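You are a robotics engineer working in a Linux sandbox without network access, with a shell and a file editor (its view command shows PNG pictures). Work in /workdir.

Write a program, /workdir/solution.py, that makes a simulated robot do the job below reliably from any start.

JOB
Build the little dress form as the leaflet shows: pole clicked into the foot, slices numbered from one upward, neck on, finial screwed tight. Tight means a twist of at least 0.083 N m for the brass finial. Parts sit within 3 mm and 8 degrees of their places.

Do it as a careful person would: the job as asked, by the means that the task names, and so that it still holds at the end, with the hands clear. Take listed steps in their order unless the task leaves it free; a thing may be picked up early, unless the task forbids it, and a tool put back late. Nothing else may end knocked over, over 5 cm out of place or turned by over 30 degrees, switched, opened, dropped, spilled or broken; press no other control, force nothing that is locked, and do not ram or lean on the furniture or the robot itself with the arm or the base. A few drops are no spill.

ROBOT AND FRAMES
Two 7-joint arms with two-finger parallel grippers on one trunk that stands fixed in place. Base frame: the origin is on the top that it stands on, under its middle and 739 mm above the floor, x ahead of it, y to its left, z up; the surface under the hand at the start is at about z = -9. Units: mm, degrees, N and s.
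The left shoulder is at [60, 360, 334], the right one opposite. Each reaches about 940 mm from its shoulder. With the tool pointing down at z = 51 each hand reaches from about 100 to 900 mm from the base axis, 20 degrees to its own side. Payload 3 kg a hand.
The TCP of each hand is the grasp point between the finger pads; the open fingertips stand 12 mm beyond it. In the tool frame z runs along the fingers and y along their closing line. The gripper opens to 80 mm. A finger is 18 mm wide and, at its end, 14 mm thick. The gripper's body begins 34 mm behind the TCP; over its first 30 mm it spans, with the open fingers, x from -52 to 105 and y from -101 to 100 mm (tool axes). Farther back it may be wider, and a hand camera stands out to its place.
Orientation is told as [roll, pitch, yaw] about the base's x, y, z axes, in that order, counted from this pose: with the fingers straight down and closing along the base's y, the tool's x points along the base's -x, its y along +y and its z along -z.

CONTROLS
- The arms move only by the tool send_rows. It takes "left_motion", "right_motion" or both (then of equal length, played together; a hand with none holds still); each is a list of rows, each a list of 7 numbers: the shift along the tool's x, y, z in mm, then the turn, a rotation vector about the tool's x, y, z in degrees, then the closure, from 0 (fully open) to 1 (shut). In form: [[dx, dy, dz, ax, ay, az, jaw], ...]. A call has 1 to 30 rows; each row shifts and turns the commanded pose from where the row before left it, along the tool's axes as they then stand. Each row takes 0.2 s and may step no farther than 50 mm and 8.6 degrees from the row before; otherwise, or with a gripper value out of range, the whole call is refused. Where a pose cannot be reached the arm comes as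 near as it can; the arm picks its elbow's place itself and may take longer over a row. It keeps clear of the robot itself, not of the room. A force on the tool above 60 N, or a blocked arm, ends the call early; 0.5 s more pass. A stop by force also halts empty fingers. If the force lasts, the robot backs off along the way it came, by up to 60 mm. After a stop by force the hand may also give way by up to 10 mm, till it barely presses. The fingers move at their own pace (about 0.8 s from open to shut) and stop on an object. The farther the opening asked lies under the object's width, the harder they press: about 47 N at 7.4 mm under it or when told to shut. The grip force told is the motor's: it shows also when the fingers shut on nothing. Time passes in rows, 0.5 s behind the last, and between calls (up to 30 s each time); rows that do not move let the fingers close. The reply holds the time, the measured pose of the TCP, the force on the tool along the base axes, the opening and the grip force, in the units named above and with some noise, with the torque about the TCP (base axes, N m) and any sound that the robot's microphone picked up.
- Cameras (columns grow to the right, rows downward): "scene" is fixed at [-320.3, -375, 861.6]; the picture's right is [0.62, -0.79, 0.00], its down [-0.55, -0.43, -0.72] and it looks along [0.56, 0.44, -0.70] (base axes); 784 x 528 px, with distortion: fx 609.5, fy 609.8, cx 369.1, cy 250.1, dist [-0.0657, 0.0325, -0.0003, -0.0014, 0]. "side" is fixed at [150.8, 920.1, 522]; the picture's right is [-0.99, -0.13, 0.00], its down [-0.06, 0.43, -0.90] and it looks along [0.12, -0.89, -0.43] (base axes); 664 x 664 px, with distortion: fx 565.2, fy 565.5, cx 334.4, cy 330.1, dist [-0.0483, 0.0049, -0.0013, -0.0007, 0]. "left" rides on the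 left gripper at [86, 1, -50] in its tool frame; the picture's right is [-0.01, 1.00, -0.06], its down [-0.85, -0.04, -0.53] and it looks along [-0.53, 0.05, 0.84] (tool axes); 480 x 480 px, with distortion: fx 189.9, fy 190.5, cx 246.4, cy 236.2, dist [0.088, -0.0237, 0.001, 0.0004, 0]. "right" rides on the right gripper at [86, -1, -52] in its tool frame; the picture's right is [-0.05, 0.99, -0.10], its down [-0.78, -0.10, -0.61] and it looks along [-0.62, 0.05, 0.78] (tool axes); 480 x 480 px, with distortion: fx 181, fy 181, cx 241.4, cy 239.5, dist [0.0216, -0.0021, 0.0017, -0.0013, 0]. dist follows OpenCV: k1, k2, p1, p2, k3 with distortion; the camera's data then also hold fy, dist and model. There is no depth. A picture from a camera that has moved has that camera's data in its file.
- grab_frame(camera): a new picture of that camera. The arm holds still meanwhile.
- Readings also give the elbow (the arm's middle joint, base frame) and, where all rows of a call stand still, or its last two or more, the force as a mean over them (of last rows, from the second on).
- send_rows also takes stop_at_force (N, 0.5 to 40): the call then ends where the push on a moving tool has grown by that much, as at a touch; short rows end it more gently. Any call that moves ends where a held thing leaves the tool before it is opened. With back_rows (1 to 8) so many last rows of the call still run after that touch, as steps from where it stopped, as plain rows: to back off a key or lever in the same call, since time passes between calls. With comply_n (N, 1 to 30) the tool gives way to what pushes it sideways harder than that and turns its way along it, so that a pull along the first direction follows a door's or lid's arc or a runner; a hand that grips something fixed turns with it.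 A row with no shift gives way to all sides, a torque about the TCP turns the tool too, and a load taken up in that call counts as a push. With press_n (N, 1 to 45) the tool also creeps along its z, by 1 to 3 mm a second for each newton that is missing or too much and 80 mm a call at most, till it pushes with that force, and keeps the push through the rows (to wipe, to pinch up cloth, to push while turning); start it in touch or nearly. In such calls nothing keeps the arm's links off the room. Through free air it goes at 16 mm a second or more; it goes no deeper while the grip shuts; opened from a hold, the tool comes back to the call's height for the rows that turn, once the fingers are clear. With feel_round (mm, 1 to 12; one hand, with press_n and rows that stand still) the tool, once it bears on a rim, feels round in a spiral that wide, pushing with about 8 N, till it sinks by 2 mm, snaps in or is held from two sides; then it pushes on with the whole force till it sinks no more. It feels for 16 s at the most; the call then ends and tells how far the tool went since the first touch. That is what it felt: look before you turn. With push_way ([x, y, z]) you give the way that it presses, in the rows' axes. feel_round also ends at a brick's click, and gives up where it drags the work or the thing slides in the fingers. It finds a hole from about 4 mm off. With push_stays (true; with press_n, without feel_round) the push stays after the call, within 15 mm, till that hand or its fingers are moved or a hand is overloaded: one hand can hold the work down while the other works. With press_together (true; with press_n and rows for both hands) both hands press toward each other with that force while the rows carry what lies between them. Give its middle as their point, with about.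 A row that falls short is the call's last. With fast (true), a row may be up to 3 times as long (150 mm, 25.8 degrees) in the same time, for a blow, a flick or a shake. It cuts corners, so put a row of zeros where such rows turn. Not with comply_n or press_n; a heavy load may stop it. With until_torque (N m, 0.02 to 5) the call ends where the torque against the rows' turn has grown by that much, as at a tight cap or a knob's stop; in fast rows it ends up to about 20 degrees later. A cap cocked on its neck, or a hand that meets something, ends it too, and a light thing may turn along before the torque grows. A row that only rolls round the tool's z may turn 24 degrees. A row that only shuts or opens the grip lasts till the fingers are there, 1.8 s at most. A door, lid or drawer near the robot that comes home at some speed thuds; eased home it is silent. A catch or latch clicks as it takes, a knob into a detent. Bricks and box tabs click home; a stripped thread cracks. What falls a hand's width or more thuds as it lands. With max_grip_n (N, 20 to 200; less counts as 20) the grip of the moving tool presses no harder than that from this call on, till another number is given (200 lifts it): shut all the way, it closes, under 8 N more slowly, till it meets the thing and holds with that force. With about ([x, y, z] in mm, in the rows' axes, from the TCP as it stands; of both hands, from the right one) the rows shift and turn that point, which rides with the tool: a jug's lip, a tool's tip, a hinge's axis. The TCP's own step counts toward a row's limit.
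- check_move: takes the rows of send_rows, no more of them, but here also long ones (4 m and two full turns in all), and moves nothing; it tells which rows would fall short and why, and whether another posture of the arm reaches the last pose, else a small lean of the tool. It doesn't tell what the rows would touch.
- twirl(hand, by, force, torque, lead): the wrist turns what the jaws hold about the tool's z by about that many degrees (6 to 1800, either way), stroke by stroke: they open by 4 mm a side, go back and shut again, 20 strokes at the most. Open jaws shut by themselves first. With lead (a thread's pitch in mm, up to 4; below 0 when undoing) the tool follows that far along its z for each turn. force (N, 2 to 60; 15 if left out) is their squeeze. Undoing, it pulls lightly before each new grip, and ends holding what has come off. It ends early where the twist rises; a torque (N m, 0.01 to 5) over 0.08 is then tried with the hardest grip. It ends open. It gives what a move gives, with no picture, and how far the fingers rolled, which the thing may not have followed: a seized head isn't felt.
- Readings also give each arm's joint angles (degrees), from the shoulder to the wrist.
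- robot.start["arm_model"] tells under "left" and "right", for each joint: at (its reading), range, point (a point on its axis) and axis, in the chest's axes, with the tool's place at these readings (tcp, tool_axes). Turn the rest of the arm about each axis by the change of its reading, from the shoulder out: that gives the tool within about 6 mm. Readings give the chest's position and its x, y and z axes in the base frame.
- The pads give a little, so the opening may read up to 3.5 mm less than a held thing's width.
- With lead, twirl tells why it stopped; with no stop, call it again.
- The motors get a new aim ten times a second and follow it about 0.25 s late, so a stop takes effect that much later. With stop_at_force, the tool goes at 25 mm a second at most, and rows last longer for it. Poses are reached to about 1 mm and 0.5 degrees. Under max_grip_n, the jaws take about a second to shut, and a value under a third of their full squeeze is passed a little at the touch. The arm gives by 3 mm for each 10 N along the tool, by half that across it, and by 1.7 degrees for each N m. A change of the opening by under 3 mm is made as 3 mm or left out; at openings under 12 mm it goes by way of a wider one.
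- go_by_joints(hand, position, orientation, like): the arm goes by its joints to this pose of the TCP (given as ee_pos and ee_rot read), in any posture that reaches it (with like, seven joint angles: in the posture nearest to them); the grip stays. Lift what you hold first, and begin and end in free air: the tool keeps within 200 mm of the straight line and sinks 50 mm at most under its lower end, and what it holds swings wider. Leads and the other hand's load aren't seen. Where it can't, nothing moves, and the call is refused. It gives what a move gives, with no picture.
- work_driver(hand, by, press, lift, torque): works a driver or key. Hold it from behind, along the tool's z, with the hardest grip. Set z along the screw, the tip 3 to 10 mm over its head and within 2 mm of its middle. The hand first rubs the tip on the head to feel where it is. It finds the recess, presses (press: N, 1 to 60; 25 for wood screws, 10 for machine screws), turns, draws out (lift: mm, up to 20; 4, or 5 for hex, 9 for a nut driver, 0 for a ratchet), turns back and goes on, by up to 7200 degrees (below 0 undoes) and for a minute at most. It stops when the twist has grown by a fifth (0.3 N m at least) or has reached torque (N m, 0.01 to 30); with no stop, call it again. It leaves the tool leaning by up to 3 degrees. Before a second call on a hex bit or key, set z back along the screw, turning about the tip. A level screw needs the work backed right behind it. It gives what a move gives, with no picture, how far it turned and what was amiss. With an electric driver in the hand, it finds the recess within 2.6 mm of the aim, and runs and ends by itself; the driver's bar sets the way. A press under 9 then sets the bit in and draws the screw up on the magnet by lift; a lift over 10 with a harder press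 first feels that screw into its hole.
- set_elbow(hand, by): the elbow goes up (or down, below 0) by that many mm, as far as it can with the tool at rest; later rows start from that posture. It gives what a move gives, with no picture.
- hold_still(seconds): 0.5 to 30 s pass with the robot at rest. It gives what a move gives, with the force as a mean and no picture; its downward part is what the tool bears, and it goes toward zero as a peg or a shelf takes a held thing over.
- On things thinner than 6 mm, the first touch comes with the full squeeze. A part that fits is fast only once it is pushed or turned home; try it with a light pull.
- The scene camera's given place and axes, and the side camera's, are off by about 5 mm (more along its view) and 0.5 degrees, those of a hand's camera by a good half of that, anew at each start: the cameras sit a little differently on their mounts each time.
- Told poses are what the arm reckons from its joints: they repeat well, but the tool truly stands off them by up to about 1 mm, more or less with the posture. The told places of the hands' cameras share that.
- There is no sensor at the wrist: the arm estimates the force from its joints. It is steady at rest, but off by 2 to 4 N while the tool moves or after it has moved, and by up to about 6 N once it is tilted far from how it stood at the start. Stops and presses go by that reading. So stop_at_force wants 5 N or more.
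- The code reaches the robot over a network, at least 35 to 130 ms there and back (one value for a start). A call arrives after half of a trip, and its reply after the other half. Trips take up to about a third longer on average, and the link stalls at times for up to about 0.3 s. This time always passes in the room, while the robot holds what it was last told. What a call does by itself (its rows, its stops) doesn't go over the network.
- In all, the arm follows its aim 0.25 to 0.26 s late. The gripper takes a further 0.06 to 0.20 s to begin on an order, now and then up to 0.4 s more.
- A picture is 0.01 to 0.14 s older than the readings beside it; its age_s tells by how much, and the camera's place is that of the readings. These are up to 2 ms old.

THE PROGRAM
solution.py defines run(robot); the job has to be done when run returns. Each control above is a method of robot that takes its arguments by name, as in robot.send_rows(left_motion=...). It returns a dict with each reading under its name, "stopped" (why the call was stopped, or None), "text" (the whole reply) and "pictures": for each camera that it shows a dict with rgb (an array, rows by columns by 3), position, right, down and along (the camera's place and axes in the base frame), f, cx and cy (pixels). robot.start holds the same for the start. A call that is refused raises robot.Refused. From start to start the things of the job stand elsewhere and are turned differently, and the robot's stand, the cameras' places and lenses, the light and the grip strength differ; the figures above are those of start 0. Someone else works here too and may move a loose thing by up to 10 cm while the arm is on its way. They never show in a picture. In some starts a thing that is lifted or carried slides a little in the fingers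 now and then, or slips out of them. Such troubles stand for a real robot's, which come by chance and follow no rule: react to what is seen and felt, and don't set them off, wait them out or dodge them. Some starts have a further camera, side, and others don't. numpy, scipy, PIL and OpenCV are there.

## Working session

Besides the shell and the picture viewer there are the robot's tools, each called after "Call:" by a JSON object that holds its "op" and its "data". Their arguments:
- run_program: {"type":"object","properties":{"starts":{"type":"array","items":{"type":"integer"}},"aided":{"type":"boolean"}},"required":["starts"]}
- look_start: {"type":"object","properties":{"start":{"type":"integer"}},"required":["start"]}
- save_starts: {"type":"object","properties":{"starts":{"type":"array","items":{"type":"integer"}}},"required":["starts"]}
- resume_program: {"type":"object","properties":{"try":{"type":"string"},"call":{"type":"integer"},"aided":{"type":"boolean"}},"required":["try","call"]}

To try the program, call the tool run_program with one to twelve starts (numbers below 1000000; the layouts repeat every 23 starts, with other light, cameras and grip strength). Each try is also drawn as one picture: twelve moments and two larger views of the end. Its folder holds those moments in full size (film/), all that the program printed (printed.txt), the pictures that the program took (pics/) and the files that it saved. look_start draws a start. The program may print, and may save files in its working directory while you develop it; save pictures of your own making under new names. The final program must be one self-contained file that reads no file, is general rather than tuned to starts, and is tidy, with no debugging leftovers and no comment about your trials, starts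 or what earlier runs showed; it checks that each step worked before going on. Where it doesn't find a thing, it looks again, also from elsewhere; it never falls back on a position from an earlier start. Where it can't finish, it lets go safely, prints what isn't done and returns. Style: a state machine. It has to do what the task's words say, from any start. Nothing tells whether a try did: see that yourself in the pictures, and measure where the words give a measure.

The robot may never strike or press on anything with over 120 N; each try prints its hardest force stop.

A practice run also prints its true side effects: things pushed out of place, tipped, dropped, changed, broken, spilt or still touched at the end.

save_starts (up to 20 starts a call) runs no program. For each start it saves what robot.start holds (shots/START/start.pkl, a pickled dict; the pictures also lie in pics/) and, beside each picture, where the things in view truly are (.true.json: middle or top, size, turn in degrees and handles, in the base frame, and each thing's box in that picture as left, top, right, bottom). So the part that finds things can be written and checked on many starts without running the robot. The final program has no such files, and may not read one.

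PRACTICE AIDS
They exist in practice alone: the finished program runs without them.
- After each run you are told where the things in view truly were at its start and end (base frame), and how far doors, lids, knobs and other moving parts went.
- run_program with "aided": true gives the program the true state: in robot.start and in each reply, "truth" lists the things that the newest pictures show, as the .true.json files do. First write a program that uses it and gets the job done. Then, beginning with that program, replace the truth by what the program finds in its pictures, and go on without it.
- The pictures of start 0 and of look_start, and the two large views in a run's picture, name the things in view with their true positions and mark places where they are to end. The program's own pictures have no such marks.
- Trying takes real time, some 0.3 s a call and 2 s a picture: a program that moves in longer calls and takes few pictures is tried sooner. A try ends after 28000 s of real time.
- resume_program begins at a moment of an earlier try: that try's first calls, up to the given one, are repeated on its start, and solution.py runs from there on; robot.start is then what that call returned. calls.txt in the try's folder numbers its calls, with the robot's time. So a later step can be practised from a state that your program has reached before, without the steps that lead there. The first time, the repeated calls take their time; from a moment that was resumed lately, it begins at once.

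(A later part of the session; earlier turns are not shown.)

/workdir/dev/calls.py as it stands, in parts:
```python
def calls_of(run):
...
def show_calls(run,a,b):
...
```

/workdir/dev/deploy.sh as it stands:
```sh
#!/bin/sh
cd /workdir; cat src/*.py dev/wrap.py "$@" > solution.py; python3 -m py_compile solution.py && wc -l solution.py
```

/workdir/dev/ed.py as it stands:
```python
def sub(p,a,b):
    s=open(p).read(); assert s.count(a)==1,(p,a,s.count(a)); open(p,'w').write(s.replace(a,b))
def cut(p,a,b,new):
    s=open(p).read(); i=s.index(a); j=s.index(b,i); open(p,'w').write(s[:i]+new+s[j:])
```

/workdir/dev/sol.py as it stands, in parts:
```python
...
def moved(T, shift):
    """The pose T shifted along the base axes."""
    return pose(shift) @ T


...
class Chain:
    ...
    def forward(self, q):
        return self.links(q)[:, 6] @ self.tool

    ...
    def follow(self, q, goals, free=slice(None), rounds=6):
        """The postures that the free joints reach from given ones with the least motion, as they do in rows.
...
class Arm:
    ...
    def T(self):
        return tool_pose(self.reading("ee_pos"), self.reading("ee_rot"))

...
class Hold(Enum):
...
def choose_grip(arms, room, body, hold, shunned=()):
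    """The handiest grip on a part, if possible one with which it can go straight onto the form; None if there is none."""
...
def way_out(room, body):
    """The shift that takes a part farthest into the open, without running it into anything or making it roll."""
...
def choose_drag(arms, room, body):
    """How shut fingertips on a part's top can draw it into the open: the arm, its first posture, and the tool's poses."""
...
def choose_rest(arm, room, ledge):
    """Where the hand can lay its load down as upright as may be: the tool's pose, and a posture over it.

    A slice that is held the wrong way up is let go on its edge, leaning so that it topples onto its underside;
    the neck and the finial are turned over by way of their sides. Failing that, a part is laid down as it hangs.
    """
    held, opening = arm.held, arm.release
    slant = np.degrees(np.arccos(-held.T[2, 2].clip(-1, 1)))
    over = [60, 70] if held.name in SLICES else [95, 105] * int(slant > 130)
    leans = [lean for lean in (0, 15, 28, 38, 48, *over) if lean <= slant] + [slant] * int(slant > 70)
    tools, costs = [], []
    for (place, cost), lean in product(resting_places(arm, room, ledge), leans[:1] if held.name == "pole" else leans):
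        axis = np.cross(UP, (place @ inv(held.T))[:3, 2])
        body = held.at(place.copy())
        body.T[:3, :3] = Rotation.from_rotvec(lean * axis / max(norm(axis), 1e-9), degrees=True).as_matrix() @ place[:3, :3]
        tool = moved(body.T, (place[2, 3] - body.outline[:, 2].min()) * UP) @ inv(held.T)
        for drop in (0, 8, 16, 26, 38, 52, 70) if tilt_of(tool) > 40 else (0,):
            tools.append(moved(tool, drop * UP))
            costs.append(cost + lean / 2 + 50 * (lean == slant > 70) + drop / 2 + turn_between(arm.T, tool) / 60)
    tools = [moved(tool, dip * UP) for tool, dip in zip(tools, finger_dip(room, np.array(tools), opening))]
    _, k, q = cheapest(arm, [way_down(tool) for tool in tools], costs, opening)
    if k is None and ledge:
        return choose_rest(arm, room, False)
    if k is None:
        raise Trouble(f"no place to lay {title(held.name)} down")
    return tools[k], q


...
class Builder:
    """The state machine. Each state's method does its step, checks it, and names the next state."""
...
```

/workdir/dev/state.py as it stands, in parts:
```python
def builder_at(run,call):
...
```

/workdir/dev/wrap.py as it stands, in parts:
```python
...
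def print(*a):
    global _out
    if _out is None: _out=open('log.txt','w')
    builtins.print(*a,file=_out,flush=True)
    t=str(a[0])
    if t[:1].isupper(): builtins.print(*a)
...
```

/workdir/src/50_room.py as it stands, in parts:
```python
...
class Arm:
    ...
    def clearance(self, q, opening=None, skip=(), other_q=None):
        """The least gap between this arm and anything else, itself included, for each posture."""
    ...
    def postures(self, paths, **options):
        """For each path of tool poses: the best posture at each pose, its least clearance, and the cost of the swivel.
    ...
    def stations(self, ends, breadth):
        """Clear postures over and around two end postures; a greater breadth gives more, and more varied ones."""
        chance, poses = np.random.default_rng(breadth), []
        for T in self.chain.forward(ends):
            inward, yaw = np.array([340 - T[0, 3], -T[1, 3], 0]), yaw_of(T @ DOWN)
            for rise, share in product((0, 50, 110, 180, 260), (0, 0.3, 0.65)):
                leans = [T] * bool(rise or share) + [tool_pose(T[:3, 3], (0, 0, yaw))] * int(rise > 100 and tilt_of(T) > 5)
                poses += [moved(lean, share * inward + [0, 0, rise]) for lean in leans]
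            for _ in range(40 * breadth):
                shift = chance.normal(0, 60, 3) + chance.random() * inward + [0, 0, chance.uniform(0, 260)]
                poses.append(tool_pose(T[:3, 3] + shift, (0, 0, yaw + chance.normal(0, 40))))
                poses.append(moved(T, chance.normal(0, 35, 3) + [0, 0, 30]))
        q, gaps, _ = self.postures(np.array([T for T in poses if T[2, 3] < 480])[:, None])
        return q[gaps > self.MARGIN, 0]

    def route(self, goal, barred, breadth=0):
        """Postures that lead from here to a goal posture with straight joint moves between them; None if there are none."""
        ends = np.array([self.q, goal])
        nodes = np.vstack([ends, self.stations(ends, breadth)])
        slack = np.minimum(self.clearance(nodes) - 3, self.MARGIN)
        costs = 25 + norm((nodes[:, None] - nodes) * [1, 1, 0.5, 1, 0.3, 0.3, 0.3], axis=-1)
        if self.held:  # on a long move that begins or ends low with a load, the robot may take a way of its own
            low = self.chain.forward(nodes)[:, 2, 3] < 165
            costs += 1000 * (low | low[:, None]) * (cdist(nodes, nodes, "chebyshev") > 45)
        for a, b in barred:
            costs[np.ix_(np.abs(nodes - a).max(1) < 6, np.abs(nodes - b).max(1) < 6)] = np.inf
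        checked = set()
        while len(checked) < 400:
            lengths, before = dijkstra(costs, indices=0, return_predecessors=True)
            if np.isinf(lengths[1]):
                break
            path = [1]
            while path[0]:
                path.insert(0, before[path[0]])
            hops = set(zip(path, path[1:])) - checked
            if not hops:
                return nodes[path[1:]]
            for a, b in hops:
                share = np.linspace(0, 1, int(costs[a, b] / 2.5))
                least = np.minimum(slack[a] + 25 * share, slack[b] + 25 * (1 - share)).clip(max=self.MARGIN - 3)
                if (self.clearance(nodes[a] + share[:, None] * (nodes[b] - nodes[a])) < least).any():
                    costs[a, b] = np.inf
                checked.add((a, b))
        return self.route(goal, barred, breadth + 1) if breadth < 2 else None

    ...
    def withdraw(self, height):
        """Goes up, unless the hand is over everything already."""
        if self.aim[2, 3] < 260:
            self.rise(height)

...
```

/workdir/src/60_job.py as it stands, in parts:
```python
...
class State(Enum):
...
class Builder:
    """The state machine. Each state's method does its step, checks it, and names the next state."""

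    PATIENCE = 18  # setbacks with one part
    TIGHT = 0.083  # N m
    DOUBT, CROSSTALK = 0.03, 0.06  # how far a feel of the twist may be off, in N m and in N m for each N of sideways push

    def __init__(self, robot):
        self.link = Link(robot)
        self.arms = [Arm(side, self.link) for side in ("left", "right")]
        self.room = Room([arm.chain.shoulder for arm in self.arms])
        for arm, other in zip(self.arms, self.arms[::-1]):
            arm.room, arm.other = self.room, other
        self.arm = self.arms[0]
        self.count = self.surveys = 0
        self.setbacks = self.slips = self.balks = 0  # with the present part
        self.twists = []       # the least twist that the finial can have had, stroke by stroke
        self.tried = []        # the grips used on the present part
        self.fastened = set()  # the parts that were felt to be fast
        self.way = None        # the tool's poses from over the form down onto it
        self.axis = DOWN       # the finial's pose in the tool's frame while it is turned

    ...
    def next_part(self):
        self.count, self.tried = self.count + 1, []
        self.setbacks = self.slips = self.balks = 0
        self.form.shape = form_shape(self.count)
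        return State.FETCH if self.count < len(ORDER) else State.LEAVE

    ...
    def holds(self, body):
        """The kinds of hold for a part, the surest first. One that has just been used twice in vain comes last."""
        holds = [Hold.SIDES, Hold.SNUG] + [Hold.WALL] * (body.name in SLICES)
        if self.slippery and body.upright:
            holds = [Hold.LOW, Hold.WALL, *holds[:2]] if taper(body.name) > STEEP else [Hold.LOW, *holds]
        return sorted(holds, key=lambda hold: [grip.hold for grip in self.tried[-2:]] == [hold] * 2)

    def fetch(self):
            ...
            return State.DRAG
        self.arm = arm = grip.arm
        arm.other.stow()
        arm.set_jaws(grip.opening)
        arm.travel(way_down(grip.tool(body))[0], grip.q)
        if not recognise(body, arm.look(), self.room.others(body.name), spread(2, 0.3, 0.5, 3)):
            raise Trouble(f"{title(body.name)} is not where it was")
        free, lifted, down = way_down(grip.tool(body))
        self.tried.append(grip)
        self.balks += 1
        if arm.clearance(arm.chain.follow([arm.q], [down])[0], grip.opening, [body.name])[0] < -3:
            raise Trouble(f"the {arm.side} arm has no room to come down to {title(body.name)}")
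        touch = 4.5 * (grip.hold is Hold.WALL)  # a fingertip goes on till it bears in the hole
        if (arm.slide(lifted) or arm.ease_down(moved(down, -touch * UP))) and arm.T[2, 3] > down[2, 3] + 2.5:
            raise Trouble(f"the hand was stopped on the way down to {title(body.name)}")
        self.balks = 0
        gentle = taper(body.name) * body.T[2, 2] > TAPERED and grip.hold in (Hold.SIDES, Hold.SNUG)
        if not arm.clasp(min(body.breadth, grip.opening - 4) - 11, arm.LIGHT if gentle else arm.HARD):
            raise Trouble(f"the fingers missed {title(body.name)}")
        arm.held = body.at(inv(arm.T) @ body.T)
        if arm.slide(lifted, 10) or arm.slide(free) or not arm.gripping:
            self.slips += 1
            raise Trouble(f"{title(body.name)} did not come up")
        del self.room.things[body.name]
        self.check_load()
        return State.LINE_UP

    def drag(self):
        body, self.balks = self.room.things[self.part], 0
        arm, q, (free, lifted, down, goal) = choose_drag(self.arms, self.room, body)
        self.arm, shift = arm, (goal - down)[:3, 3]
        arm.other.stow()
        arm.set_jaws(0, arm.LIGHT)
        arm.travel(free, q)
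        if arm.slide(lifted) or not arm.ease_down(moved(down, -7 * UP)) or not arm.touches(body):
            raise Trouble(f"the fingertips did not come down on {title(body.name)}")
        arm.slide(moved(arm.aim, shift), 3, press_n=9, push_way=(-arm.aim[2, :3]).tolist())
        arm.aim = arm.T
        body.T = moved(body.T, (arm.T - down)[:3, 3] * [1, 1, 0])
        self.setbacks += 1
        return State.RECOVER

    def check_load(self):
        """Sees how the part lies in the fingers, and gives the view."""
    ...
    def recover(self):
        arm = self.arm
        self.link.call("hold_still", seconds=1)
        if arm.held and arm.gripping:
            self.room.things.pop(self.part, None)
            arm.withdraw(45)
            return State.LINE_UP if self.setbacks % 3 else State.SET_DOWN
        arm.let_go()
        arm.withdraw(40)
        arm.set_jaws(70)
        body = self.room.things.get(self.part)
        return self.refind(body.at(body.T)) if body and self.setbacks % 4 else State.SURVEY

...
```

```bash
cd /workdir && timeout 550 ./py <<'E'
import time
B=builder_at('094_start1159',829); b=B.room.things[8]
for h in Hold:
    g=choose_grip(B.arms,B.room,b,h); print(h, g and (g.arm.side,g.direct))
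print('way out',way_out(B.room,b).round())
arm,q,w=choose_drag(B.arms,B.room,b); print(arm.side,w[2][:3,3].round(),w[3][:3,3].round())
for k in range(2):
    b.T=moved(b.T,way_out(B.room,b)); g=choose_grip(B.arms,B.room,b,Hold.WALL); print(b.T[:3,3].round(), g and g.arm.side)
print()
C=calls_of('094_start1161')
for i in range(441,len(C)):
    if not isinstance(C[i][2],str) and C[i][0]!='grab_frame': show_calls('094_start1161',i,i); print('      q',C[i][2]['left_joint angles'],[l[:170] for l in C[i][2]['text'].split('\n') if 'row' in l or 'itself' in l][:2])
for i in range(447,455): print(np.round(C[i][1]['position']),np.round(C[i][1]['orientation']),np.round(C[i][1]['like']))
E
```

```text
Hold.SIDES ('left', np.True_)
Hold.SNUG ('left', np.True_)
Hold.LOW None
Hold.WALL None
way out [ 0. 50.  0.]
left [ 477. -152.   29.] [ 477. -102.   29.]
[ 479. -110.    0.] None
[492. -61.   0.] left

441 fetch send_r l (4, [2.2, -0.0, 4.5, -0.0, -0.0, -0.0], 0.2) {'stop_at_force': 7} [70.7, 96.1, 7.6] [0.5, -26.7, -73.0] F [-0.2, -0.8, 0.1] Tz 0.23 w 64.0 stopped in row 4 (left hand):   t 904.9
      q [83.3, 15.8, 4.2, 164.1, -162.3, 26.9, -183.5] ["stopped in row 4 (left hand): the force on the tool changed by as much as was asked; the commanded pose now lies on the row's line, as far along as the tool got"]
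442 fetch send_r l (3, [0.0, 0.0, 0.0, 0.0, 0.0, 0.0], 0.49) {'max_grip_n': 20} [71.4, 96.4, 7.7] [0.4, -26.7, -72.9] F [-0.7, -1.4, -0.4] Tz 0.21 w 51.1   t 907.0
      q [83.1, 15.8, 4.1, 164.1, -162.6, 26.9, -183.3] []
443 fetch send_r l (4, [-13.4, 0.6, -27.5, 0.2, 0.2, 0.0], 0.49)  [71.2, 97.0, 38.5] [0.4, -26.3, -73.0] F [0.0, -1.4, -3.1] Tz -0.08 w 51.1   t 908.4
      q [83.1, 7.9, 3.3, 165.9, -160.4, 20.5, -186.5] []
444 fetch send_r l (2, [-0.0, 0.0, -30.0, -0.0, -0.0, 0.0], 0.49)  [67.4, 110.3, 65.5] [0.4, -26.3, -72.9] F [0.2, -0.8, -3.3] Tz 0.04 w 50.8   t 909.4
      q [83.0, -0.6, 2.9, 169.7, -157.2, 15.9, -190.4] []
446 set_down go_by_ l   [93.6, 98.9, 91.1] [0.5, -26.3, -73.1] F [-1.1, -0.3, -2.8] Tz 0.21 w 50.8   t 940.8
      q [92.8, -5.7, -15.8, 168.4, -158.3, 9.8, -198.5] []
455 recover hold_s l  {'seconds': 1} [93.5, 99.0, 90.9] [0.4, -26.3, -73.0] F [-0.8, -0.3, -3.0] Tz 0.2 w 50.8   t 952.9
      q [92.8, -5.7, -15.8, 168.5, -158.3, 9.9, -198.4] []
456 recover send_r l (3, [-19.9, 0.3, -40.3, 0.0, 0.0, 0.0], 0.49)  [93.9, 99.0, 135.3] [0.4, -26.3, -73.0] F [0.9, 0.1, -2.9] Tz -0.04 w 50.8   t 954.1
      q [69.8, -16.5, 3.7, 169.7, -149.3, -0.7, -209.9] []
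465 recover hold_s l  {'seconds': 1} [94.0, 98.9, 135.7] [0.4, -26.3, -73.0] F [0.9, 0.3, -3.5] Tz -0.02 w 50.8   t 968.8
      q [69.6, -16.6, 3.8, 169.7, -149.3, -0.7, -209.9] []
466 recover send_r l (3, [-19.9, 0.3, -40.3, 0.0, 0.0, 0.0], 0.49)  [93.7, 99.0, 180.1] [0.3, -26.3, -72.9] F [-0.2, -0.6, -3.4] Tz 0.1 w 50.8   t 970.0
      q [59.7, -25.9, 16.7, 167.0, -155.3, -12.7, -199.3] []
475 recover hold_s l  {'seconds': 1} [93.7, 98.9, 180.0] [0.4, -26.3, -73.0] F [-0.2, -0.6, -3.3] Tz 0.1 w 50.8   t 977.6
      q [59.6, -26.0, 17.0, 167.0, -155.3, -12.7, -199.2] []
476 recover send_r l (3, [-19.9, 0.3, -40.3, 0.0, 0.0, 0.0], 0.49)  [93.5, 99.4, 225.7] [0.4, -26.3, -72.9] F [0.0, 1.0, -3.3] Tz 0.01 w 42.3 stopped in row 3 (left hand):  thud t 979.0
      q [56.9, -33.7, 18.8, 164.1, -156.8, -23.1, -197.1] ['stopped in row 3 (left hand): the held thing left the tool; the commanded pose is now the measured one']
477 set_down go_by_ l   [309.9, 187.5, 199.2] [-18.9, 82.8, -155.7] F [-2.3, -2.2, -1.7] Tz 0.28 w 39.5   t 988.8
      q [61.1, 3.4, 11.5, 157.9, -63.6, 92.1, -18.8] []
478 set_down go_by_ l   [310.2, 187.5, 88.8] [-18.4, 82.8, -155.4] F [-3.6, -1.0, 1.0] Tz 0.31 w 39.5   t 990.3
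      q [69.7, 26.8, 1.1, 150.0, -65.9, 85.0, -5.1] []
479 set_down send_r l (7, [-0.0, 0.0, 30.0, -0.0, 0.0, 0.0], 0.49) {'stop_at_force': 7} [331.6, 207.8, 85.6] [-18.5, 82.7, -155.5] F [-2.2, -1.7, -0.5] Tz 0.36 w 39.5   t 992.3
      q [67.4, 26.7, -1.4, 151.5, -70.6, 83.1, -4.3] []
480 set_down send_r l (6, [-26.8, 1.0, 3.2, -0.0, 0.0, 0.0], 0.49) {'stop_at_force': 7} [331.5, 207.8, 58.3] [-18.5, 82.8, -155.5] F [-2.2, -1.1, 1.3] Tz 0.35 w 39.5   t 994.0
      q [67.1, 32.6, -1.4, 148.6, -71.0, 82.1, -1.5] []
481 set_down send_r l (4, [-5.0, 0.2, 0.6, -0.0, 0.0, 0.0], 0.49) {'stop_at_force': 7} [331.6, 207.4, 53.5] [-18.5, 82.7, -155.5] F [-1.7, -1.5, 1.5] Tz 0.53 w 39.5   t 995.5
      q [67.1, 33.5, -1.4, 148.0, -71.1, 81.9, -1.1] []
482 set_down send_r l (2, [31.9, -1.2, -3.9, -0.0, 0.0, 0.0], 0.49)  [331.4, 207.7, 85.1] [-18.5, 82.6, -155.6] F [-2.5, -1.2, -3.4] Tz 0.25 w 39.5   t 996.4
      q [67.0, 26.8, -1.1, 151.5, -70.7, 83.1, -4.2] []
483 set_down send_r l (2, [-0.1, 0.0, -30.0, -0.0, 0.0, -0.0], 0.49)  [309.7, 186.8, 88.7] [-18.4, 82.7, -155.5] F [-0.1, 0.6, -0.6] Tz 0.26 w 39.5   t 997.4
      q [69.0, 26.7, 1.8, 150.0, -66.1, 85.2, -5.1] []
485 survey send_r l (3, [0.0, 0.0, 0.0, 0.0, 0.0, 0.0], 0.0) {'max_grip_n': 200} [309.9, 187.1, 88.6] [-18.4, 82.7, -155.5] F [0.0, 0.4, -0.4] Tz 0.29 w 79.4   t 999.4
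      q [69.0, 26.7, 1.8, 150.0, -66.1, 85.2, -5.1] []
486 survey go_by_ l   [383.1, 349.0, 276.4] [-0.1, 3.7, 55.6] F [-0.8, -0.7, -3.6] Tz 0.11 w 79.4   t 1002.2
      q [0.2, -36.2, 0.3, 161.0, 4.0, 57.2, 53.9] []
488 survey go_by_ l   [333.6, 47.0, 261.7] [-0.2, 17.5, -10.1] F [-0.8, 0.9, -2.1] Tz 0.18 w 79.4   t 1004.3
      q [43.4, -9.3, 1.4, 138.2, 11.2, 66.0, 28.8] []
490 survey go_by_ l   [348.6, 269.8, 276.8] [0.2, -22.3, -86.6] F [0.0, -1.4, -2.1] Tz 0.12 w 79.4   t 1008.2
      q [6.7, -45.6, 0.3, 169.1, 27.3, 55.3, -95.2] []
492 survey go_by_ l   [390.1, 54.1, 268.1] [0.1, 33.8, -98.5] F [-0.5, 1.9, -1.5] Tz 0.18 w 79.4   t 1010.6
      q [49.6, 1.4, 2.9, 126.1, -24.2, 78.5, -35.6] []
494 survey go_by_ l   [291.6, 108.0, 278.0] [0.1, 16.3, 178.1] F [0.6, -0.8, -1.0] Tz 0.17 w 79.4   t 1013.5
      q [51.9, -39.6, -0.4, 166.6, -18.4, 43.6, -118.1] []
496 survey go_by_ l   [479.6, 350.1, 449.4] [0.0, 0.0, 0.2] F [-0.5, -1.5, -2.7] Tz 0.13 w 79.4   t 1017.1
      q [1.0, -25.4, 0.3, 127.3, 0.1, 78.1, 1.5] []
497 survey send_r r (3, [0.0, 0.0, 0.0, 0.0, 0.0, 0.0], 0.0) {'max_grip_n': 200} [480.0, -349.6, 450.1] [-0.3, 0.1, 0.0] F [0.3, -1.9, -0.5] Tz -0.04 w 80.1   t 1018.3
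      q [1.1, -25.4, 0.3, 127.3, 0.1, 78.1, 1.4] []
498 survey go_by_ r   [410.5, -272.0, 273.0] [-0.1, -4.1, -54.7] F [0.3, -0.4, -2.3] Tz -0.11 w 80.1   t 1020.8
      q [1.1, -25.4, 0.3, 127.3, 0.1, 78.1, 1.4] []
500 survey go_by_ r   [336.3, -81.2, 277.6] [-0.2, 24.7, -8.7] F [-0.8, -2.1, -0.7] Tz -0.04 w 80.1   t 1022.5
      q [1.1, -25.4, 0.2, 127.3, 0.1, 78.1, 1.4] []
502 survey go_by_ r   [429.0, -261.4, 267.7] [-0.2, -17.4, 97.6] F [-1.3, 0.2, -1.7] Tz -0.09 w 80.1   t 1026.7
      q [1.1, -25.4, 0.3, 127.3, 0.1, 78.1, 1.4] []
504 survey go_by_ r   [375.1, -17.4, 258.8] [-0.4, 35.8, 81.7] F [-0.2, -0.3, -2.7] Tz -0.15 w 80.1   t 1029.5
      q [1.1, -25.4, 0.3, 127.3, 0.1, 78.1, 1.4] []
506 survey go_by_ r   [314.7, -152.8, 271.6] [-0.2, 14.7, -165.3] F [-0.4, 0.0, -0.7] Tz 0.01 w 80.1   t 1033.3
      q [1.1, -25.4, 0.2, 127.3, 0.1, 78.1, 1.4] []
508 fetch go_by_ r   [479.8, -349.8, 450.2] [0.0, -0.2, -0.1] F [-1.4, -1.5, -1.4] Tz -0.1 w 80.1   t 1058.2
      q [1.1, -25.4, 0.3, 127.3, 0.1, 78.1, 1.4] []
509 fetch send_r l (3, [0.0, 0.0, 0.0, 0.0, 0.0, 0.0], 0.23) {'max_grip_n': 200} [480.2, 349.8, 450.0] [0.0, 0.0, 0.1] F [-0.3, -1.4, -2.8] Tz 0.06 w 61.6   t 1059.5
      q [1.1, -25.3, 0.2, 127.1, 0.1, 78.2, 1.4] []
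510 fetch go_by_ l   [120.3, 80.2, 88.1] [0.8, -28.2, -61.9] F [1.2, -1.5, -1.5] Tz 0.07 w 61.6   t 1065.7
      q [61.5, -3.1, 12.7, 166.1, -150.3, 12.1, -198.0] []
511 fetch go_by_ l   [86.2, 111.7, 64.9] [0.8, -28.3, -61.7] F [0.7, -0.6, -1.3] Tz 0.14 w 61.6   t 1066.9
      q [65.5, -1.4, 17.0, 171.3, -147.8, 19.1, -192.0] []
513 fetch send_r l (2, [-0.6, 0.4, 30.6, 0.9, 1.5, 1.0], 0.23)  [93.9, 99.3, 38.0] [0.4, -26.6, -62.7] F [1.2, 1.1, -0.6] Tz 0.11 w 61.6   t 1068.0
      q [64.1, 8.1, 15.9, 166.7, -152.9, 22.3, -190.9] []
514 fetch send_r l (6, [12.2, -0.2, 24.1, 0.0, 0.0, 0.0], 0.23) {'stop_at_force': 7} [93.6, 99.2, 11.5] [0.4, -26.6, -62.7] F [-0.3, 1.5, 1.5] Tz 0.29 w 61.6   t 1069.8
      q [64.0, 15.2, 15.8, 165.1, -154.7, 27.9, -189.4] []
515 fetch send_r l (4, [2.3, -0.0, 4.5, 0.0, 0.0, 0.0], 0.23) {'stop_at_force': 7} [93.2, 99.6, 7.4] [0.2, -26.6, -62.5] F [1.1, 0.4, 2.6] Tz 0.16 w 61.6   t 1071.2
      q [63.9, 16.3, 15.9, 164.8, -155.3, 28.6, -188.9] []
516 fetch send_r l (3, [0.0, 0.0, 0.0, 0.0, 0.0, 0.0], 0.49) {'max_grip_n': 20} [92.8, 99.4, 7.4] [0.1, -26.7, -62.8] F [0.0, -0.4, 2.1] Tz 0.19 w 53.2   t 1073.2
      q [63.9, 16.3, 16.0, 164.8, -155.7, 28.8, -188.7] []
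517 fetch send_r l (4, [-14.4, 0.2, -28.6, 0.0, 0.0, 0.0], 0.49)  [93.6, 99.4, 37.8] [0.3, -26.7, -63.0] F [0.2, -1.2, -4.1] Tz -0.05 w 53.2   t 1074.5
      q [64.0, 8.0, 16.1, 166.8, -153.3, 22.5, -190.6] []
518 fetch send_r l (2, [0.0, -0.0, -30.0, 0.0, 0.0, 0.0], 0.49)  [86.6, 111.3, 64.7] [0.3, -26.7, -62.9] F [0.5, -0.7, -3.2] Tz 0.04 w 53.2   t 1075.5
      q [64.5, -0.8, 17.0, 170.3, -150.4, 17.1, -191.7] []
522 recover hold_s l  {'seconds': 1} [86.9, 111.3, 64.6] [0.3, -26.7, -62.9] F [0.5, -0.8, -3.1] Tz 0.05 w 52.8   t 1119.2
      q [64.5, -0.7, 16.9, 170.3, -150.5, 17.1, -191.7] []
523 recover send_r l (3, [-20.3, 0.3, -40.2, 0.0, -0.0, -0.0], 0.49)  [86.7, 111.4, 109.6] [0.3, -26.6, -62.9] F [0.4, 0.7, -3.3] Tz -0.06 w 52.8   t 1120.4
      q [60.8, -14.0, 18.2, 172.3, -143.4, 5.6, -200.6] []
532 recover hold_s l  {'seconds': 1} [86.7, 111.1, 109.6] [0.3, -26.7, -62.9] F [0.8, 0.8, -3.4] Tz -0.06 w 52.8   t 1142.1
      q [60.9, -13.9, 18.1, 172.2, -143.5, 5.7, -200.5] []
533 recover send_r l (3, [-20.3, 0.3, -40.2, 0.0, -0.0, -0.0], 0.49)  [87.5, 111.2, 154.8] [0.3, -26.7, -62.9] F [1.2, -0.3, -4.7] Tz 0.04 w 52.8   t 1143.5
      q [49.9, -27.4, 28.0, 171.8, -140.8, -8.6, -202.3] []
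542 recover hold_s l  {'seconds': 1} [87.2, 110.9, 154.9] [0.3, -26.7, -62.9] F [1.3, -0.4, -4.2] Tz 0.07 w 52.8   t 1157.2
      q [49.8, -27.4, 28.2, 171.7, -140.8, -8.6, -202.3] []
543 recover send_r l (3, [-20.3, 0.3, -40.2, 0.0, -0.0, -0.0], 0.49)  [87.6, 110.4, 200.5] [0.3, -26.7, -63.0] F [-0.1, -0.3, -3.7] Tz -0.02 w 52.8   t 1158.4
      q [48.6, -36.3, 30.7, 167.9, -149.0, -20.6, -191.5] []
552 recover hold_s l  {'seconds': 1} [87.4, 110.6, 200.2] [0.3, -26.7, -62.9] F [-0.4, -0.3, -3.8] Tz 0.05 w 52.8   t 1166.9
      q [48.6, -36.3, 30.7, 167.9, -149.0, -20.6, -191.5] []
553 recover send_r l (3, [-20.3, 0.3, -40.2, -0.0, 0.0, -0.0], 0.49)  [87.2, 110.7, 245.9] [0.3, -26.7, -62.9] F [0.7, -0.5, -4.0] Tz 0.07 w 52.8   t 1168.2
      q [47.7, -42.9, 29.3, 164.2, -151.8, -30.7, -189.6] []
562 recover hold_s l  {'seconds': 1} [87.3, 110.7, 245.6] [0.3, -26.7, -62.9] F [0.7, -0.6, -3.9] Tz 0.06 w 52.8   t 1176.1
      q [47.7, -42.9, 29.3, 164.2, -151.8, -30.6, -189.6] []
563 recover send_r l (3, [-20.3, 0.3, -40.2, -0.0, 0.0, -0.0], 0.49)  [87.9, 110.2, 267.7] [0.3, -26.7, -63.0] F [-0.3, 0.2, -3.7] Tz -0.03 w 52.8   t 1177.0
      q [56.2, -41.5, 25.1, 160.7, -163.6, -32.8, -175.5] ['left hand out of reach, approached as far as the arm can: row 2 (row 2: joint 5, 6 at its end (1 is at the shoulder); short by 7.0 mm and 0.0 degrees)']
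572 recover hold_s l  {'seconds': 1} [87.8, 110.2, 267.8] [0.3, -26.7, -63.0] F [-0.4, 0.2, -3.6] Tz -0.03 w 52.8   t 1185.0
      q [56.1, -41.6, 25.3, 160.7, -163.5, -32.9, -175.4] []
581 set_down send_r l (30, [66.4, -0.7, 131.9, -0.0, -0.0, 0.0], 0.49) {'stop_at_force': 6} [88.3, 109.8, 144.5] [0.3, -26.7, -62.9] F [-0.4, -0.6, -0.6] Tz 0.37 w 52.8   t 1218.7
      q [50.8, -23.0, 35.2, 168.8, -157.6, -6.1, -178.1] ["left hand out of reach, approached as far as the arm can: row 26 (row 26: the arm would meet the robot's body; short by 4.0 mm and 0.0 degrees)"]
582 set_down send_r l (3, [0.0, 0.0, 0.0, 0.0, 0.0, 0.0], 0.17) {'max_grip_n': 200} [88.3, 109.8, 144.3] [0.3, -26.7, -63.0] F [-0.4, -0.5, -0.4] Tz 0.37 w 66.8  thud t 1220.0
      q [50.7, -22.9, 35.2, 168.8, -157.6, -6.0, -178.1] []
583 set_down send_r l (3, [-18.0, 0.2, -35.7, 0.0, -0.0, 0.0], 0.17)  [88.0, 110.4, 184.8] [0.3, -26.7, -63.0] F [0.1, -0.6, -3.6] Tz 0.04 w 66.8   t 1221.2
      q [53.9, -31.0, 30.9, 167.2, -159.1, -15.8, -177.3] []
584 set_down go_by_ l   [480.3, 349.9, 450.1] [0.1, -0.2, 0.1] F [1.5, 0.1, -2.3] Tz 0.21 w 66.8   t 1226.9
      q [1.8, -25.4, -0.3, 127.2, -0.2, 78.0, 1.7] []
[320. 183. 128.] [-17.  83.  26.] [  5.  25.   0. 139.  47.  94.   9.]
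[323. 156. 199.] [-17.  83.  26.] [  7.  14.   0. 142.  51.  99.  17.]
[315. 223. 199.] [-17.  83.  26.] [ -2.  13.   0. 143.  42. 101.  14.]
[323. 156. 269.] [-17.  83.  26.] [  6.   3.   0. 143.  51. 105.  24.]
[315. 223. 269.] [-17.  83.  26.] [ -3.   2.   0. 144.  42. 109.  20.]
[323. 156. 349.] [-17.  83.  26.] [  5.  -7.   0. 142.  53. 113.  33.]
[315. 223. 349.] [-17.  83.  26.] [ -5.  -8.   0. 143.  45. 118.  28.]
[331.  78. 199.] [-0. -0. 26.] [ 46. -14.   0. 156.   0.  37.  72.]
```

```bash
cd /workdir && python3 - <<'E'
exec(open('dev/ed.py').read())
p='src/60_job.py'
sub(p,'''        self.tried = []        # the grips used on the present part
''','''        self.tried = []        # the grips used on the present part
        self.vain = []         # the holds with which it did not come up from where it lies
''')
sub(p,'''    PATIENCE = 18  # setbacks with one part
''','''    PATIENCE = 18  # setbacks with one part
    TURNS = {Hold.SIDES: 2, Hold.SNUG: 1, Hold.LOW: 3, Hold.WALL: 3}  # tries with each hold before a part is dragged elsewhere
''')
sub(p,'''        self.count, self.tried = self.count + 1, []
''','''        self.count, self.tried, self.vain = self.count + 1, [], []
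''')
sub(p,'''        """The kinds of hold for a part, the surest first. One that has just been used twice in vain comes last."""''',
'''        """The kinds of hold for a part that have a turn left, the surest first."""''')
sub(p,'''        return sorted(holds, key=lambda hold: [grip.hold for grip in self.tried[-2:]] == [hold] * 2)
''','''        return [hold for hold in holds if self.vain.count(hold) < self.TURNS[hold]]
''')
sub(p,'''        self.tried.append(grip)
''','''        self.tried.append(grip)
        self.vain.append(grip.hold)
''')
sub(p,'''        del self.room.things[body.name]
        self.check_load()
''','''        del self.room.things[body.name]
        self.vain = []
        self.check_load()
''')
sub(p,'''        body, self.balks = self.room.things[self.part], 0
''','''        body, self.balks, self.vain = self.room.things[self.part], 0, []
''')
sub(p,'''            arm.withdraw(45)
            return State.LINE_UP if self.setbacks % 3 else State.SET_DOWN
''','''            arm.withdraw(45)
            if arm.gripping:
                return State.LINE_UP if self.setbacks % 3 else State.SET_DOWN
''')
p='src/50_room.py'
sub(p,'''        costs = 25 + norm((nodes[:, None] - nodes) * [1, 1, 0.5, 1, 0.3, 0.3, 0.3], axis=-1)
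        if self.held:  # on a long move that begins or ends low with a load, the robot may take a way of its own
            low = self.chain.forward(nodes)[:, 2, 3] < 165
            costs += 1000 * (low | low[:, None]) * (cdist(nodes, nodes, "chebyshev") > 45)
''','''        spans = 25 + norm((nodes[:, None] - nodes) * [1, 1, 0.5, 1, 0.3, 0.3, 0.3], axis=-1)
        swings = cdist(nodes, nodes, "chebyshev")
        costs = spans + (len(barred) * swings / 20) ** 2  # the more moves the robot has refused, the shorter the next ones
        if self.held:  # on a long move that begins or ends low with a load, the robot may take a way of its own
            low = self.chain.forward(nodes)[:, 2, 3] < 165
            costs += 1000 * (low | low[:, None]) * (swings > 45)
''')
sub(p,'int(costs[a, b] / 2.5)','int(spans[a, b] / 2.5)')
E
timeout 550 ./py <<'E'
import time
for call in (447,457,467):
    B=builder_at('094_start1161',call); arm=B.arm
    tool,q=choose_rest(arm,B.room,False)
    C=calls_of('094_start1161')
    for n in (0,1,3,6):
        barred=[(arm.q,np.array(C[call+i][1]['like'])) for i in range(n)]
        t=time.time(); way=arm.route(q,barred)
        print(call,n,round(time.time()-t,1),arm.q.round())
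        for node,T in zip(way,arm.chain.forward(way)): print('     ',node.round(),T[:3,3].round())
E
```

```text
447 0 0.1 [  93.   -6.  -16.  168. -158.   10. -198.]
      [  8.  24.   0. 139.  51.  94.  11.] [323. 156. 139.]
      [ -1.  31.   0. 138.  42.  91.   5.] [315. 223.  89.]
447 1 0.1 [  93.   -6.  -16.  168. -158.   10. -198.]
      [  7.  14.   0. 142.  51.  99.  17.] [323. 156. 199.]
      [ -1.  31.   0. 138.  42.  91.   5.] [315. 223.  89.]
447 3 0.4 [  93.   -6.  -16.  168. -158.   10. -198.]
      [ -3.   2.   0. 144.  42. 109.  20.] [315. 223. 269.]
      [ -1.  31.   0. 138.  42.  91.   5.] [315. 223.  89.]
447 6 0.5 [  93.   -6.  -16.  168. -158.   10. -198.]
      [-21. -56.  60. 169.  55.  62.  16.] [315. 223. 199.]
      [ -3.   2.   0. 144.  42. 109.  20.] [315. 223. 269.]
      [ -2.  13.   0. 143.  42. 101.  14.] [315. 223. 199.]
      [ -1.  31.   0. 138.  42.  91.   5.] [315. 223.  89.]
457 0 0.1 [  70.  -16.    4.  170. -149.   -1. -210.]
      [ -1.  23.   0. 141.  42.  95.   9.] [315. 223. 139.]
      [ -1.  31.   0. 138.  42.  91.   5.] [315. 223.  89.]
457 1 0.1 [  70.  -16.    4.  170. -149.   -1. -210.]
      [ -1.  23.   0. 141.  42.  95.   9.] [315. 223. 139.]
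      [ -1.  31.   0. 138.  42.  91.   5.] [315. 223.  89.]
457 3 0.1 [  70.  -16.    4.  170. -149.   -1. -210.]
      [ 59. -41.   0. 168.  12.  29. -24.] [254.  35. 315.]
      [ 59. -22.   0. 156.   0.  46. -14.] [254.  35. 245.]
      [  7.  14.   0. 142.  51.  99.  17.] [323. 156. 199.]
      [ -1.  31.   0. 138.  42.  91.   5.] [315. 223.  89.]
457 6 0.1 [  70.  -16.    4.  170. -149.   -1. -210.]
      [ 59. -41.   0. 168.  12.  29. -24.] [254.  35. 315.]
      [ 59. -22.   0. 156.   0.  46. -14.] [254.  35. 245.]
      [  7.  14.   0. 142.  51.  99.  17.] [323. 156. 199.]
      [ -1.  31.   0. 138.  42.  91.   5.] [315. 223.  89.]
467 0 0.1 [  60.  -26.   17.  167. -155.  -13. -199.]
      [  7.  14.   0. 142.  51.  99.  17.] [323. 156. 199.]
      [ -1.  31.   0. 138.  42.  91.   5.] [315. 223.  89.]
467 1 0.1 [  60.  -26.   17.  167. -155.  -13. -199.]
      [ -2.  13.   0. 143.  42. 101.  14.] [315. 223. 199.]
      [ -1.  31.   0. 138.  42.  91.   5.] [315. 223.  89.]
467 3 0.2 [  60.  -26.   17.  167. -155.  -13. -199.]
      [ 57. -48.   0. 153.   9.  50. -20.] [254.  35. 440.]
      [ 17.   6.   0. 139.  61. 101.  28.] [331.  78. 269.]
      [ -1.  31.   0. 138.  42.  91.   5.] [315. 223.  89.]
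467 6 0.1 [  60.  -26.   17.  167. -155.  -13. -199.]
      [ 57. -48.   0. 153.   9.  50. -20.] [254.  35. 440.]
      [ 17.   6.   0. 139.  61. 101.  28.] [331.  78. 269.]
      [ -1.  31.   0. 138.  42.  91.   5.] [315. 223.  89.]
```

```bash
cd /workdir && python3 - <<'E'
exec(open('dev/ed.py').read())
p='src/50_room.py'
if 'turned over' not in open(p).read():
  sub(p,'''        q, gaps, _ = self.postures(np.array([T for T in poses if T[2, 3] < 480])[:, None])
        return q[gaps > self.MARGIN, 0]
''','''        poses = np.array([T for T in poses if T[2, 3] < 480])
        q, gaps, _ = self.postures(poses[:, None])
        q = q[gaps > self.MARGIN, 0]
        if abs(ends[0, 4]) > 90:  # a wrist that is turned over may have to stay so till the hand is in the open
            alike, spare = self.chain.follow(np.tile(ends[0], (len(poses), 1)), poses, rounds=12)
            q = np.vstack([q, alike[(spare > 1.5) & (self.clearance(alike) > self.MARGIN)]])
        return q
''')
E
timeout 550 ./py <<'E'
import time
for call in (447,457,467,524):
    B=builder_at('094_start1161',call); arm=B.arm
    tool,q=choose_rest(arm,B.room,False)
    C=calls_of('094_start1161')
    for n in (0,1,3):
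        barred=[(arm.q,np.array(C[call+i][1]['like'])) for i in range(n)]
        t=time.time(); way=arm.route(q,barred)
        print(call,n,round(time.time()-t,1),arm.q.round())
        for node,T in zip(way,arm.chain.forward(way)): print('     ',node.round(),T[:3,3].round())
E
cat dev/mkresume.py | head -30
```

```text
447 0 0.2 [  93.   -6.  -16.  168. -158.   10. -198.]
      [  8.  24.   0. 139.  51.  94.  11.] [323. 156. 139.]
      [ -1.  31.   0. 138.  42.  91.   5.] [315. 223.  89.]
447 1 0.2 [  93.   -6.  -16.  168. -158.   10. -198.]
      [  7.  14.   0. 142.  51.  99.  17.] [323. 156. 199.]
      [ -1.  31.   0. 138.  42.  91.   5.] [315. 223.  89.]
447 3 0.5 [  93.   -6.  -16.  168. -158.   10. -198.]
      [ -3.   2.   0. 144.  42. 109.  20.] [315. 223. 269.]
      [ -1.  31.   0. 138.  42.  91.   5.] [315. 223.  89.]
457 0 0.1 [  70.  -16.    4.  170. -149.   -1. -210.]
      [ -1.  23.   0. 141.  42.  95.   9.] [315. 223. 139.]
      [ -1.  31.   0. 138.  42.  91.   5.] [315. 223.  89.]
457 1 0.2 [  70.  -16.    4.  170. -149.   -1. -210.]
      [ -1.  23.   0. 141.  42.  95.   9.] [315. 223. 139.]
      [ -1.  31.   0. 138.  42.  91.   5.] [315. 223.  89.]
457 3 0.2 [  70.  -16.    4.  170. -149.   -1. -210.]
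      [ 59. -41.   0. 168.  12.  29. -24.] [254.  35. 315.]
      [ 59. -22.   0. 156.   0.  46. -14.] [254.  35. 245.]
      [  7.  14.   0. 142.  51.  99.  17.] [323. 156. 199.]
      [ -1.  31.   0. 138.  42.  91.   5.] [315. 223.  89.]
467 0 0.1 [  60.  -26.   17.  167. -155.  -13. -199.]
      [  7.  14.   0. 142.  51.  99.  17.] [323. 156. 199.]
      [ -1.  31.   0. 138.  42.  91.   5.] [315. 223.  89.]
467 1 0.1 [  60.  -26.   17.  167. -155.  -13. -199.]
      [ -2.  13.   0. 143.  42. 101.  14.] [315. 223. 199.]
      [ -1.  31.   0. 138.  42.  91.   5.] [315. 223.  89.]
467 3 0.2 [  60.  -26.   17.  167. -155.  -13. -199.]
      [ 57. -48.   0. 153.   9.  50. -20.] [254.  35. 440.]
      [ 17.   6.   0. 139.  61. 101.  28.] [331.  78. 269.]
      [ -1.  31.   0. 138.  42.  91.   5.] [315. 223.  89.]
524 0 0.2 [  61.  -14.   18.  172. -143.    6. -201.]
      [-14.  13.   0. 161.  65.  86.   5.] [298. 232. 139.]
      [-13.  25.   0. 156.  67.  83.  -2.] [298. 232.  89.]
524 1 0.2 [  61.  -14.   18.  172. -143.    6. -201.]
      [-14.  13.   0. 161.  65.  86.   5.] [298. 232. 139.]
      [-13.  25.   0. 156.  67.  83.  -2.] [298. 232.  89.]
524 3 0.1 [  61.  -14.   18.  172. -143.    6. -201.]
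      [-14.  13.   0. 161.  65.  86.   5.] [298. 232. 139.]
      [-13.  25.   0. 156.  67.  83.  -2.] [298. 232.  89.]
# ./py RUN CALL STATE < dev/mkresume.py  -> dev/res.py
import base64
run,call,state=sys.argv[1],int(sys.argv[2]),sys.argv[3]
C=calls_of(run); st=dict(C[0][2]); st['pictures']={k:{a:b for a,b in p.items() if a!='rgb'} for k,p in st['pictures'].items()}; st.pop('truth',None)
name,snap=C[call+1][3]; rd={}
for c in C[1:call+1]:
    if not isinstance(c[2],str) and c[0]!='grab_frame': rd={k:v for k,v in c[2].items() if k not in('pictures','truth')}
print('snapshot of',name,'count',snap['count'],'first call of it:',min(i for i in range(1,len(C)) if C[i][3][1] is snap))
open('/workdir/dev/res.py','w').write(f'''
import base64
_ST,_SNAP,_RD=pickle.loads(base64.b64decode({base64.b64encode(pickle.dumps((st,snap,rd)))!r}))
def restore(robot):
    spy=Spy(robot); spy.start=_ST; spy.n={call}; spy.put(('start',{{}},{{**_ST,'pictures':{{k:{{**p,'rgb':cv2.imencode('.png',np.zeros((2,2,3),'u1'))[1]}} for k,p in _ST['pictures'].items()}}}}))
    b=Builder(spy); s=_SNAP; b.link.readings.update(_RD); b.count=s['count']; b.surveys=s['surveys']; b.way=s['way']
    b.room.furnish(s['board'],s['scale'])
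    b.room.things={{k:Body(k,form_shape(b.count) if k=='form' else SHAPES[k],T,sc) for k,(T,sc) in s['things'].items() if not isinstance(k,tuple)}}
    for a,e,c,(aim,o) in zip(b.arms,s['eyes'],s['casts'],s['aims']): a.eye.error,a.eye.cast,a.aim,a.opening=e,c,aim,o
    b.arm=b.arms[s['arm']=='right']
    if s['held']: b.arm.held=Body(s['held'][0],SHAPES[s['held'][0]],s['held'][1],s['scale'])
    return b
def run(robot):
    try: restore(robot).run(State.{state})
    except Exception: print(traceback.format_exc())
''')
```

```bash
cd /workdir && python3 - <<'E'
exec(open('dev/ed.py').read())
p='src/50_room.py'
old='''        costs = spans + (len(barred) * swings / 20) ** 2  # the more moves the robot has refused, the shorter the next ones
'''
if old in open(p).read():
    sub(p,old,'''        costs = spans.copy()
        costs[0] += (len(barred) * swings[0] / 10) ** 2  # where the robot refuses moves, a short one is tried first
''')
E
timeout 550 ./py <<'E'
import time
for call in (447,457,467,524,534):
    B=builder_at('094_start1161',call); arm=B.arm
    tool,q=choose_rest(arm,B.room,False)
    C=calls_of('094_start1161')
    st=arm.stations(np.array([arm.q,q]),0); print('flipped stations',(np.abs(st[:,4])>90).sum(),'of',len(st))
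    for n in (1,3):
        barred=[(arm.q,np.array(C[call+i][1]['like'])) for i in range(n)]
        t=time.time(); way=arm.route(q,barred)
        print(call,n,round(time.time()-t,1),arm.q.round(),arm.T[:3,3].round())
        for node,T in zip(way,arm.chain.forward(way)): print('     ',node.round(),T[:3,3].round())
E
```

```text
flipped stations 3 of 39
447 1 0.3 [  93.   -6.  -16.  168. -158.   10. -198.] [94. 99. 91.]
      [ -2.  13.   0. 143.  42. 101.  14.] [315. 223. 199.]
      [ -1.  31.   0. 138.  42.  91.   5.] [315. 223.  89.]
447 3 0.4 [  93.   -6.  -16.  168. -158.   10. -198.] [94. 99. 91.]
      [-21. -56.  60. 169.  55.  62.  16.] [315. 223. 199.]
      [ -2.  13.   0. 143.  42. 101.  14.] [315. 223. 199.]
      [ -1.  31.   0. 138.  42.  91.   5.] [315. 223.  89.]
flipped stations 2 of 40
457 1 0.1 [  70.  -16.    4.  170. -149.   -1. -210.] [ 94.  99. 135.]
      [ 59. -41.   0. 168.  12.  29. -24.] [254.  35. 315.]
      [  7.  14.   0. 142.  51.  99.  17.] [323. 156. 199.]
      [ -1.  31.   0. 138.  42.  91.   5.] [315. 223.  89.]
457 3 0.1 [  70.  -16.    4.  170. -149.   -1. -210.] [ 94.  99. 135.]
      [ 59. -41.   0. 168.  12.  29. -24.] [254.  35. 315.]
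      [  7.  14.   0. 142.  51.  99.  17.] [323. 156. 199.]
      [ -1.  31.   0. 138.  42.  91.   5.] [315. 223.  89.]
flipped stations 1 of 41
467 1 0.1 [  60.  -26.   17.  167. -155.  -13. -199.] [ 94.  99. 180.]
      [  56.  -34.   19.  164. -156.  -24. -199.] [ 94.  99. 230.]
      [  7.  14.   0. 142.  51.  99.  17.] [323. 156. 199.]
      [ -1.  31.   0. 138.  42.  91.   5.] [315. 223.  89.]
467 3 0.1 [  60.  -26.   17.  167. -155.  -13. -199.] [ 94.  99. 180.]
      [  56.  -34.   19.  164. -156.  -24. -199.] [ 94.  99. 230.]
      [  7.  14.   0. 142.  51.  99.  17.] [323. 156. 199.]
      [ -1.  31.   0. 138.  42.  91.   5.] [315. 223.  89.]
flipped stations 9 of 42
524 1 0.2 [  61.  -14.   18.  172. -143.    6. -201.] [ 87. 111. 110.]
      [  60.   -5.    6.  162. -162.    4. -195.] [163.  78. 110.]
      [-14.  13.   0. 161.  65.  86.   5.] [298. 232. 139.]
      [-13.  25.   0. 156.  67.  83.  -2.] [298. 232.  89.]
524 3 0.1 [  61.  -14.   18.  172. -143.    6. -201.] [ 87. 111. 110.]
      [  60.   -5.    6.  162. -162.    4. -195.] [163.  78. 110.]
      [-14.  13.   0. 161.  65.  86.   5.] [298. 232. 139.]
      [-13.  25.   0. 156.  67.  83.  -2.] [298. 232.  89.]
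flipped stations 8 of 43
534 1 0.1 [  50.  -27.   28.  172. -141.   -9. -202.] [ 88. 111. 155.]
      [  41.  -23.   20.  160. -151.  -17. -207.] [164.  78. 205.]
      [  0.  -2.   0. 165.  78.  86.  16.] [311. 163. 199.]
      [-13.  25.   0. 156.  67.  83.  -2.] [298. 232.  89.]
534 3 0.1 [  50.  -27.   28.  172. -141.   -9. -202.] [ 88. 111. 155.]
      [  41.  -23.   20.  160. -151.  -17. -207.] [164.  78. 205.]
      [  0.  -2.   0. 165.  78.  86.  16.] [311. 163. 199.]
      [-13.  25.   0. 156.  67.  83.  -2.] [298. 232.  89.]
```

```bash
cd /workdir && ./py 094_start1161 445 SET_DOWN < dev/mkresume.py && cat > dev/stop5.py <<'E'
_next=Builder.next_part
def next_part(self):
    _next(self); return State.LEAVE
Builder.next_part=next_part
Builder.PATIENCE=6
E
dev/deploy.sh dev/stop5.py dev/res.py
```

```text
snapshot of set_down count 5 first call of it: 446
2220 solution.py
```

Call:
{"op": "resume_program", "data": {"try": "094_start1161", "call": 445, "aided": true}}

```text
start 1161: the program ran to its end; ended at 1739 s after 287 calls; force stops 0; side effects: form slice2 on the floor; form slice5 on the floor; picture: runs/095_start1161/film.png
truly, at the start (base frame, mm): iron foot middle [343.0, -45.0, 27.0], turned -171.0 degrees; number one slice middle [334.0, 76.0, 6.0], turned 137.0 degrees; number two slice middle [204.0, 91.0, 6.0], turned -121.0 degrees; number three slice middle [196.0, -92.0, 4.0], turned -113.0 degrees; number four slice middle [396.0, 290.0, 6.0], turned -101.0 degrees; number five slice middle [450.0, -6.0, 6.0], turned -115.0 degrees; number six slice middle [383.0, -226.0, 6.0], turned 121.0 degrees; number seven slice middle [523.0, -337.0, 6.0], turned -112.0 degrees; number eight slice middle [276.0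, -320.0, 6.0], turned 44.0 degrees; wooden neck middle [454.0, 175.0, 7.0], turned 111.0 degrees; flat pole middle [462.0, -162.0, 91.0], turned 95.0 degrees; brass finial middle [412.0, 183.0, 13.0], turned 108.0 degrees; leaflet middle [622.0, -43.0, 125.0], turned -84.0 degrees; blue work board middle [358.0, -62.0, 8.0], turned -85.0 degrees
truly, at the end (base frame, mm): iron foot middle [343.0, -45.0, 27.0], turned -171.0 degrees; number one slice middle [344.0, -45.0, 64.0], turned 9.0 degrees; number two slice middle [-646.0, 592.0, -730.0], turned 44.0 degrees; number three slice middle [343.0, -45.0, 80.0], turned -174.0 degrees; number four slice middle [409.0, -159.0, 6.0], turned -75.0 degrees; number five slice middle [-272.0, -144.0, -730.0], turned -18.0 degrees; number six slice middle [382.0, -227.0, 6.0], turned 123.0 degrees; number seven slice middle [523.0, -337.0, 6.0], turned -112.0 degrees; number eight slice middle [276.0, -320.0, 6.0], turned 44.0 degrees; wooden neck middle [454.0, 175.0, 7.0], turned 111.0 degrees; flat pole middle [343.0, -45.0, 123.0], turned -172.0 degrees; brass finial middle [412.0, 183.0, 13.0], turned 108.0 degrees
SURVEY: slice 5 is neither in its place nor to be seen elsewhere
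SURVEY: slice 5 is neither in its place nor to be seen elsewhere
SURVEY: slice 5 is neither in its place nor to be seen elsewhere
SURVEY: slice 5 is neither in its place nor to be seen elsewhere
FETCH: slice 5 is not where it was
SURVEY: slice 5 is neither in its place nor to be seen elsewhere
Not done: slice 5, slice 6, slice 7, slice 8, the neck, the finial
```

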